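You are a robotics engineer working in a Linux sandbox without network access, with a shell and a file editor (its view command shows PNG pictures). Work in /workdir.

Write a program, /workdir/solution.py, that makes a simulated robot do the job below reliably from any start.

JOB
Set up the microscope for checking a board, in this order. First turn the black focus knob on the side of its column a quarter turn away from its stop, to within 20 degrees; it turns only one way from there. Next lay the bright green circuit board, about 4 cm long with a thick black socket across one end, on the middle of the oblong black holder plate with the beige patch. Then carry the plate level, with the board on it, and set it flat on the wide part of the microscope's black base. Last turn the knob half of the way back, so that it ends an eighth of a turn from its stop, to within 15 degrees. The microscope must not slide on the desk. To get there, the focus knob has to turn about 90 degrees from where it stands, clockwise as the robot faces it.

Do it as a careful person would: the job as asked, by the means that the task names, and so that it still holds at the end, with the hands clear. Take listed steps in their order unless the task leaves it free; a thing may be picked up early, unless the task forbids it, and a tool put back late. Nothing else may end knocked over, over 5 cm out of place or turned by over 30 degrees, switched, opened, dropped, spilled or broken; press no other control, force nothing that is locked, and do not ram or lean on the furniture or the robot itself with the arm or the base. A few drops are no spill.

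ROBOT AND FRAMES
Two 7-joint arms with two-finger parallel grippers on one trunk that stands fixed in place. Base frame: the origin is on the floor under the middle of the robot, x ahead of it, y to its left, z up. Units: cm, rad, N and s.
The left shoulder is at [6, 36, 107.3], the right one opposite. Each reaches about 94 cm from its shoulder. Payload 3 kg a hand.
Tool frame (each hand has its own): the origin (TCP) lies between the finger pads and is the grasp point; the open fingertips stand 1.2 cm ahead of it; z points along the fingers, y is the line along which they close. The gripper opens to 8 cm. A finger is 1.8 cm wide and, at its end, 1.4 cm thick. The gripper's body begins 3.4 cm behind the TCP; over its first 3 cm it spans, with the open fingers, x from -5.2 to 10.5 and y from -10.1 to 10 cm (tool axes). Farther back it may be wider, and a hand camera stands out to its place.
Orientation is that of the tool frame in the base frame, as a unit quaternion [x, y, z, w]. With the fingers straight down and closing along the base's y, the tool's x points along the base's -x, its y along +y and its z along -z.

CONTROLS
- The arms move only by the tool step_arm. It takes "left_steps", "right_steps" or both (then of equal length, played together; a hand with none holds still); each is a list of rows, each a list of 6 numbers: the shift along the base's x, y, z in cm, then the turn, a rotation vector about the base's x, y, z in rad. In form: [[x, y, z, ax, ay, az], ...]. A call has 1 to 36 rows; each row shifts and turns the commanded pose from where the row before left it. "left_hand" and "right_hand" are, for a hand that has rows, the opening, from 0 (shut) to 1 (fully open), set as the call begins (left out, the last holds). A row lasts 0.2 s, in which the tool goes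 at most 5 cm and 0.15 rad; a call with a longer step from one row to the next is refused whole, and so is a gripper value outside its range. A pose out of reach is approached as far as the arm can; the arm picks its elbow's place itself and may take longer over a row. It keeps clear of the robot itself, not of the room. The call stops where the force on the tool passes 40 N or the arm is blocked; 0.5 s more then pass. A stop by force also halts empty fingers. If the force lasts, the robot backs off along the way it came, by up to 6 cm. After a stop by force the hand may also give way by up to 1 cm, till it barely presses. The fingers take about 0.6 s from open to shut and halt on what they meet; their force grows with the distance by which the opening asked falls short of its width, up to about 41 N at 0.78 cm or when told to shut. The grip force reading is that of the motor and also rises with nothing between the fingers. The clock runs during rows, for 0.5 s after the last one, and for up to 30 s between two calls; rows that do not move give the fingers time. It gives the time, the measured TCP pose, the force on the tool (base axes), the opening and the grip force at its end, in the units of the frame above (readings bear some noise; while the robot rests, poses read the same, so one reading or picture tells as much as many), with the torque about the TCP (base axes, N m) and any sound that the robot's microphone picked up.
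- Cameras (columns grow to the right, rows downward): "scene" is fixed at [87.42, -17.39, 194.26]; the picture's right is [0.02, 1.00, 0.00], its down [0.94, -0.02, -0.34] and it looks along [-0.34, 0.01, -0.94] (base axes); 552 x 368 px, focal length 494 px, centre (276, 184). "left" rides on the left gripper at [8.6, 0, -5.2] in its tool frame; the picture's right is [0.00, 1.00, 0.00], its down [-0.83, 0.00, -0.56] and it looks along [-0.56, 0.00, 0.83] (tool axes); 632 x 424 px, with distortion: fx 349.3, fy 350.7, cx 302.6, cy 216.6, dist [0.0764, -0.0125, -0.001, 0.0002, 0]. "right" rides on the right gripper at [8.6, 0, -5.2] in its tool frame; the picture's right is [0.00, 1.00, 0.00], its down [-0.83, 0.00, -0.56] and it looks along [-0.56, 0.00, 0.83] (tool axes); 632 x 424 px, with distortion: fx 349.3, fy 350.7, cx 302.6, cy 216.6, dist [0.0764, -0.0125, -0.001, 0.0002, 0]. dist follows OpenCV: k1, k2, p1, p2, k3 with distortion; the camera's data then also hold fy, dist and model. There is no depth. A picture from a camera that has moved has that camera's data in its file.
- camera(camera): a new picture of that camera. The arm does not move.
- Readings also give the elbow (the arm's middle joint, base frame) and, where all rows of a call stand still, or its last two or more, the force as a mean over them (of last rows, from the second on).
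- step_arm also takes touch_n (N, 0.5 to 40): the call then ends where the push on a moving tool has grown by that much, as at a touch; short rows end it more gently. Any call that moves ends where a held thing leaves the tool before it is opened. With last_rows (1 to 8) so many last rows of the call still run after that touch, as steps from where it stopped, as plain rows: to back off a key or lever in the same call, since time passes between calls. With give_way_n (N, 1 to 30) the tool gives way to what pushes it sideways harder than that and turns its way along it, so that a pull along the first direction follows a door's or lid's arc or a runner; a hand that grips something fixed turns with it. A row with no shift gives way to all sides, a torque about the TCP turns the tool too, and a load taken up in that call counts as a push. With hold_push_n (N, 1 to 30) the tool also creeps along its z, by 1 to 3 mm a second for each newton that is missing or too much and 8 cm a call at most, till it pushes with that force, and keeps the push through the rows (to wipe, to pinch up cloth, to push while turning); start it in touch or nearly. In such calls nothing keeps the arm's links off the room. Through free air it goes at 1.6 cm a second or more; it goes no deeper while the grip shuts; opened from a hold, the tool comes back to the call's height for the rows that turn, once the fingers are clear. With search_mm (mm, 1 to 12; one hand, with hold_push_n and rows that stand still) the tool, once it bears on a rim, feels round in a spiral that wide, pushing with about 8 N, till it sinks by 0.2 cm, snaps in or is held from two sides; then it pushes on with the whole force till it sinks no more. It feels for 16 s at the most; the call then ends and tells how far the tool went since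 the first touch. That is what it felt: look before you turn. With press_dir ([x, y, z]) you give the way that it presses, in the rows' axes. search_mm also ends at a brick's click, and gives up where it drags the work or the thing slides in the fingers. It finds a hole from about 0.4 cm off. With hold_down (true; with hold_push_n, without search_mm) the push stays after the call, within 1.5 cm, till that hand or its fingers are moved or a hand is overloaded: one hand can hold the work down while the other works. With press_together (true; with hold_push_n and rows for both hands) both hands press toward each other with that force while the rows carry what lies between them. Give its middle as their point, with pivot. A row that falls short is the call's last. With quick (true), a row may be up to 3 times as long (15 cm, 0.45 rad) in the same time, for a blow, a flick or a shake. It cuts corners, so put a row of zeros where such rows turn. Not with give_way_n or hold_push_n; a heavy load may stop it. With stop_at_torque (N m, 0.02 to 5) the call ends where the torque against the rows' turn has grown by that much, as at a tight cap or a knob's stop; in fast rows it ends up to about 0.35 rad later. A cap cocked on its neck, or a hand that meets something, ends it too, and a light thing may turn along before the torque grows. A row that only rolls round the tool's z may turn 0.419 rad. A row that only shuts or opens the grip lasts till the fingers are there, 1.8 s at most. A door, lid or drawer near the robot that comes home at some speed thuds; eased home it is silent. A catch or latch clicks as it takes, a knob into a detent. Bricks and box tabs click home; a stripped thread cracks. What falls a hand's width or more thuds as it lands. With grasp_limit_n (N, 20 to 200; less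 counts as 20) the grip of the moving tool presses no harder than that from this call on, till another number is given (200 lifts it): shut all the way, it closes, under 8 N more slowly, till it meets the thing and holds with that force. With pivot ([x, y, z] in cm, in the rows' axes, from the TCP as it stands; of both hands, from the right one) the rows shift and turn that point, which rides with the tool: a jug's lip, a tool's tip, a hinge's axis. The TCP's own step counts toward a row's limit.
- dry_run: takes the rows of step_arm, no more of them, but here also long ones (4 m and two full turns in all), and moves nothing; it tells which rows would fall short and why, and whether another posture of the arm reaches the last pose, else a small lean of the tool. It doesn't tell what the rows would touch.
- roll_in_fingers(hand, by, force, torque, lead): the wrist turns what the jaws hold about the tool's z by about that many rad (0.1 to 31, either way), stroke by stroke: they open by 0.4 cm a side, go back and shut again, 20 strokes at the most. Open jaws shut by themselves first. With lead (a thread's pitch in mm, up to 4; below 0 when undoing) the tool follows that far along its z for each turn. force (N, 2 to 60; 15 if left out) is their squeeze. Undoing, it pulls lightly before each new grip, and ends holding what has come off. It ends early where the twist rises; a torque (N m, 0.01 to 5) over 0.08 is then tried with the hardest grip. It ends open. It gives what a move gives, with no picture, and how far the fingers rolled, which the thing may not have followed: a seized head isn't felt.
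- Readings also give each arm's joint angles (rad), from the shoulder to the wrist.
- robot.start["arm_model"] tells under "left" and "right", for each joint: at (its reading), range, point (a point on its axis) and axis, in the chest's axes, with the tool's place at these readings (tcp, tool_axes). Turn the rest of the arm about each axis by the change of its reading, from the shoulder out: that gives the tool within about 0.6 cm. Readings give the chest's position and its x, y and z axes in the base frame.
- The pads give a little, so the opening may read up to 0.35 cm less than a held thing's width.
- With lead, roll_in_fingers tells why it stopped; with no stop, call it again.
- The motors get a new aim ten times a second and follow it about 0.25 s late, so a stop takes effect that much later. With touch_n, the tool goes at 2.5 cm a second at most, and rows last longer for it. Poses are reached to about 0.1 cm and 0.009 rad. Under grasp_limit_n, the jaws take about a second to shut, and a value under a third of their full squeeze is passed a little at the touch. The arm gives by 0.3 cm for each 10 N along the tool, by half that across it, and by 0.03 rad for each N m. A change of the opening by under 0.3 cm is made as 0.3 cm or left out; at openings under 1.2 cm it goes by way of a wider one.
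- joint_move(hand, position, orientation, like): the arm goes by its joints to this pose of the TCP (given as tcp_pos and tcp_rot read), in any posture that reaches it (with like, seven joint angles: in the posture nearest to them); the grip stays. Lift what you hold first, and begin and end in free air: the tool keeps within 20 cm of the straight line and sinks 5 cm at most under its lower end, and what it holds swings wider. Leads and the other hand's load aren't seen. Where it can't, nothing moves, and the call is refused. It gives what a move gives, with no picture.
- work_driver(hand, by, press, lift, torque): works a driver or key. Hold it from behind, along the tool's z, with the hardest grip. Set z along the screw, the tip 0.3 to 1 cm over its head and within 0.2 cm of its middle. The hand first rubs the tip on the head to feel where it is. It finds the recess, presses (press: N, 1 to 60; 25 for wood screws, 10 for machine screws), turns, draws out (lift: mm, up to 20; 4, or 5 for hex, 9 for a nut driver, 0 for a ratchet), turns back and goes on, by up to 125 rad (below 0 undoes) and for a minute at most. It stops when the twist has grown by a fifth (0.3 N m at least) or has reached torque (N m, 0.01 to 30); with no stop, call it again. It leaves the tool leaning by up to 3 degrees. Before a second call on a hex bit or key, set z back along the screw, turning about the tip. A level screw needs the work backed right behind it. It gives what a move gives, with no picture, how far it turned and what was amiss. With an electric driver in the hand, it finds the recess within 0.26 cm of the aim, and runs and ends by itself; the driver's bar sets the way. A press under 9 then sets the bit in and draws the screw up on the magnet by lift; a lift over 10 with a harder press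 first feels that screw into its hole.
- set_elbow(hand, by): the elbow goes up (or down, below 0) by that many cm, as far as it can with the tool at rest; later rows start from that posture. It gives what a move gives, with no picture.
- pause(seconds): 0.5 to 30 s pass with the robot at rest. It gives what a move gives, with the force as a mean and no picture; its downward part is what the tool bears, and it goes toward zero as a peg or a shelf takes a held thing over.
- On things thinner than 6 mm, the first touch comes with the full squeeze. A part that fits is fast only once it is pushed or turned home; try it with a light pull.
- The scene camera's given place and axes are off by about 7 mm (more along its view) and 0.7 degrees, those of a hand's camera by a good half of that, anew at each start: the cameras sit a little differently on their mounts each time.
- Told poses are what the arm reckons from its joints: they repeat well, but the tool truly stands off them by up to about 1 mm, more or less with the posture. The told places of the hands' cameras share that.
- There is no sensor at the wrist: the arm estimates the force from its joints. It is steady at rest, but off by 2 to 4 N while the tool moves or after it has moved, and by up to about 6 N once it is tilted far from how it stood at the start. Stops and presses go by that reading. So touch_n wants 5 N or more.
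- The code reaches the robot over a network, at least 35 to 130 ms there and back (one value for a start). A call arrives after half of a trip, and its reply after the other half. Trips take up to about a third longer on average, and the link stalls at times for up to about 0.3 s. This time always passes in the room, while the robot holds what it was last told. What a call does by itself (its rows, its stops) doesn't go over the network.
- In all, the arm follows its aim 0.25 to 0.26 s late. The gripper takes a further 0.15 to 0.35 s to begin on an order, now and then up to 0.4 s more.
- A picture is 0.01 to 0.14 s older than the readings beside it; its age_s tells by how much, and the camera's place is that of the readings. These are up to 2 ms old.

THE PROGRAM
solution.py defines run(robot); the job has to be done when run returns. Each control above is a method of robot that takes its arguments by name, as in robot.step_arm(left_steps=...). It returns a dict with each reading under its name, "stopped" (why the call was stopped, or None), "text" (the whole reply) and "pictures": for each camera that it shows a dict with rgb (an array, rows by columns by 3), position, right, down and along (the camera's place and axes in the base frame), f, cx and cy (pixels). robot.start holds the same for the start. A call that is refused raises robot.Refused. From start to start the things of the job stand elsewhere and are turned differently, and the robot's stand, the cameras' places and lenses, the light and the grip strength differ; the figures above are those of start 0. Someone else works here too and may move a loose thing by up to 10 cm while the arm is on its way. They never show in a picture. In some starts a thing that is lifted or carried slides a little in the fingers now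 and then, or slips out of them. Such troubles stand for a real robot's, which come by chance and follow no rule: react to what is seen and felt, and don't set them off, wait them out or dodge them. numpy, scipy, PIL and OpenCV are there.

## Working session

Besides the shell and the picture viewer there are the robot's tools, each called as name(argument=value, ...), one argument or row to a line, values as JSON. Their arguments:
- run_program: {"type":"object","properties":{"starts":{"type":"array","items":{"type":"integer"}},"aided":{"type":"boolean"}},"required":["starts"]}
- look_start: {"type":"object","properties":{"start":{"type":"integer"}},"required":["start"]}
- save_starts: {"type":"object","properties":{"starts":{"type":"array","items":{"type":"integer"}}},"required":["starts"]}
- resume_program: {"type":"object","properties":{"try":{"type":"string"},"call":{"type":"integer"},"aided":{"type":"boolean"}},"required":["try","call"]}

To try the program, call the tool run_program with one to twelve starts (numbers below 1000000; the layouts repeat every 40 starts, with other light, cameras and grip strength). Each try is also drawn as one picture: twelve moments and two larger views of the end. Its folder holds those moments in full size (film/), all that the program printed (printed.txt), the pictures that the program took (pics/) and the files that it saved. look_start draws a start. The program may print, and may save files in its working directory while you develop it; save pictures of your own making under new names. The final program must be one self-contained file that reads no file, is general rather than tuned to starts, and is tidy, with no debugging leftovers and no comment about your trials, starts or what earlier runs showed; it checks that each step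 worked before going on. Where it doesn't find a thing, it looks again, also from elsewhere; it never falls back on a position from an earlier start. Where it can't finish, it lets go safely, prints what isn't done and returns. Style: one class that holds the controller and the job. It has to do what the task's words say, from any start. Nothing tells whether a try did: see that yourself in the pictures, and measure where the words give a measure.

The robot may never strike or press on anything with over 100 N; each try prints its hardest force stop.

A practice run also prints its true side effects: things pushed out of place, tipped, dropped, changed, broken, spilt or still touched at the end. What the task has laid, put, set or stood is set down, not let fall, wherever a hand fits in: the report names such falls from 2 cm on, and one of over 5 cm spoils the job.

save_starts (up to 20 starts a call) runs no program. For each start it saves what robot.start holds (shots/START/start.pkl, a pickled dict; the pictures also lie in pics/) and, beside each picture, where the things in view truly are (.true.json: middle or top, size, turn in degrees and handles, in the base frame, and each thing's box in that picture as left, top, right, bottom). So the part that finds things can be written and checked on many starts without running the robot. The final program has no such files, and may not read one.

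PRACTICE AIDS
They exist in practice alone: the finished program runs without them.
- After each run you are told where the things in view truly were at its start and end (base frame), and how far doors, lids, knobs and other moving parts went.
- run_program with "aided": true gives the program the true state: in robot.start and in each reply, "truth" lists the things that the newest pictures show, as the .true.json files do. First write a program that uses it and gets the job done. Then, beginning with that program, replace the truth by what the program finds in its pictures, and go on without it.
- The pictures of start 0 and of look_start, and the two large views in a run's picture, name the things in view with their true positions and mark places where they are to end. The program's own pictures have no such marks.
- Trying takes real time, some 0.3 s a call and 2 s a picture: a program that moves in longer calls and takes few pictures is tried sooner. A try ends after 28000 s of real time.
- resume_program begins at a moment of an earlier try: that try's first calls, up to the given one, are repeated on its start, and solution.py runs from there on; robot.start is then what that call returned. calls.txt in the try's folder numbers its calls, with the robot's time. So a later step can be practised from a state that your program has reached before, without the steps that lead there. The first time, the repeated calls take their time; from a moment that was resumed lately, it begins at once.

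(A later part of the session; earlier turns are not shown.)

View /tmp/check_2028.png

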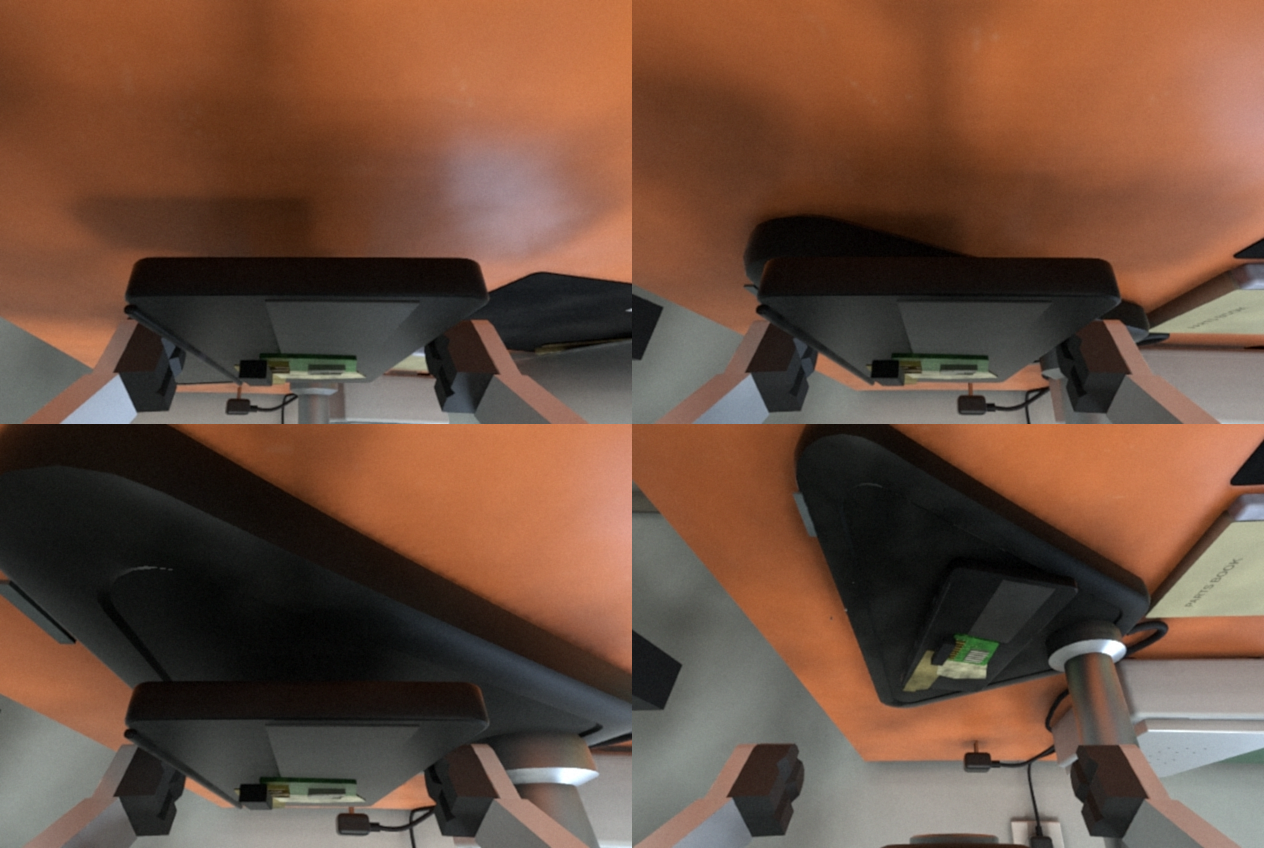

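```bash
cd /workdir && ls -l solution.py && python3 -m py_compile solution.py && echo compiled && wc -l solution.py && grep -nE "^class |^def |open\(|imwrite|pickle|truth|\.save\(" solution.py
```

```text
-rw-r--r-- 1 agent agent 83303 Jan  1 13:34 solution.py
compiled
1609 solution.py
55:def unit(v):
59:def pose(position=(0, 0, 0), turn=(0, 0, 0)):
67:def facing(position, z, y):
74:def shifted(frame, shift):
78:def backed(tool, distance=HOVER):
82:def level(frame, height):
87:def inverse(frame):
91:def carry(frame, points):
96:def height_on(frame, top, points):
101:def heading(frame):
105:def tilt(frame):
109:def wrapped(angle):
113:def difference(start, end):
120:def gap(start, end):
125:def between(keys, step, turn):
142:def shortfall(value, wanted):
147:def batches(items, size):
151:def lattice(*axes):
156:def to_box(points, middle, half):
161:def to_drum(points, x, y, radius, bottom, top):
167:def to_rod(points, start, end, radius):
173:def outside_base(points):
179:def to_microscope(points, rise):
197:def beads(start, end, count, radius):
211:def finger_spheres(opening):
217:def finger_corners(opening):
224:def top_grip(spot, yaw, lean, width, play, lift, force, cost):
235:def read_arm(start, hand):
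249:def forward(arm, joints):
264:def solve(arm, goals, joints, rounds):
284:def link_spheres(arm, points, axes):
300:def lathe(origin, axis, profile, sides=24):
309:def slab(corners, bottom, top, radius=0.02, bevel=0.0):
316:def solid(corners, shade, rises=False):
327:def microscope_parts():
348:def plate_parts():
359:def board_parts():
367:def loose_thing(name, parts, pattern, size, cell):
410:def ramp(value, start, end):
414:def colour_maps(rgb):
440:def project(view, points, frame=None):
454:def sample(image, pixels):
459:def altered(record, **changes):
463:def without(view, bodies):
473:def ground(middle, reach, cell):
480:def colour_at(views, colour, points, unseen):
490:def match_pattern(views, pattern, middle, reach, cell):
512:def likeness(views, pattern, frame):
519:def first_hit(part, eye, rays):
527:def outline(parts, eye, rise, focal):
567:def find_edges(view, frame, points, along, out, contrast, reach):
588:def linearised(misses, values, reach):
596:def moved(frame, change):
600:def fit_shape(parts, start, rise, doubt, views, reaches):
643:def fit_mount(views, mount):
676:def seen_sag(first, later, corners, hinge):
695:def stereo_points(first, second):
719:def fit_desk(views, height):
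736:def clutter_distances(points, empty):
756:class MicroscopeSetup:
1608:def run(robot):
```

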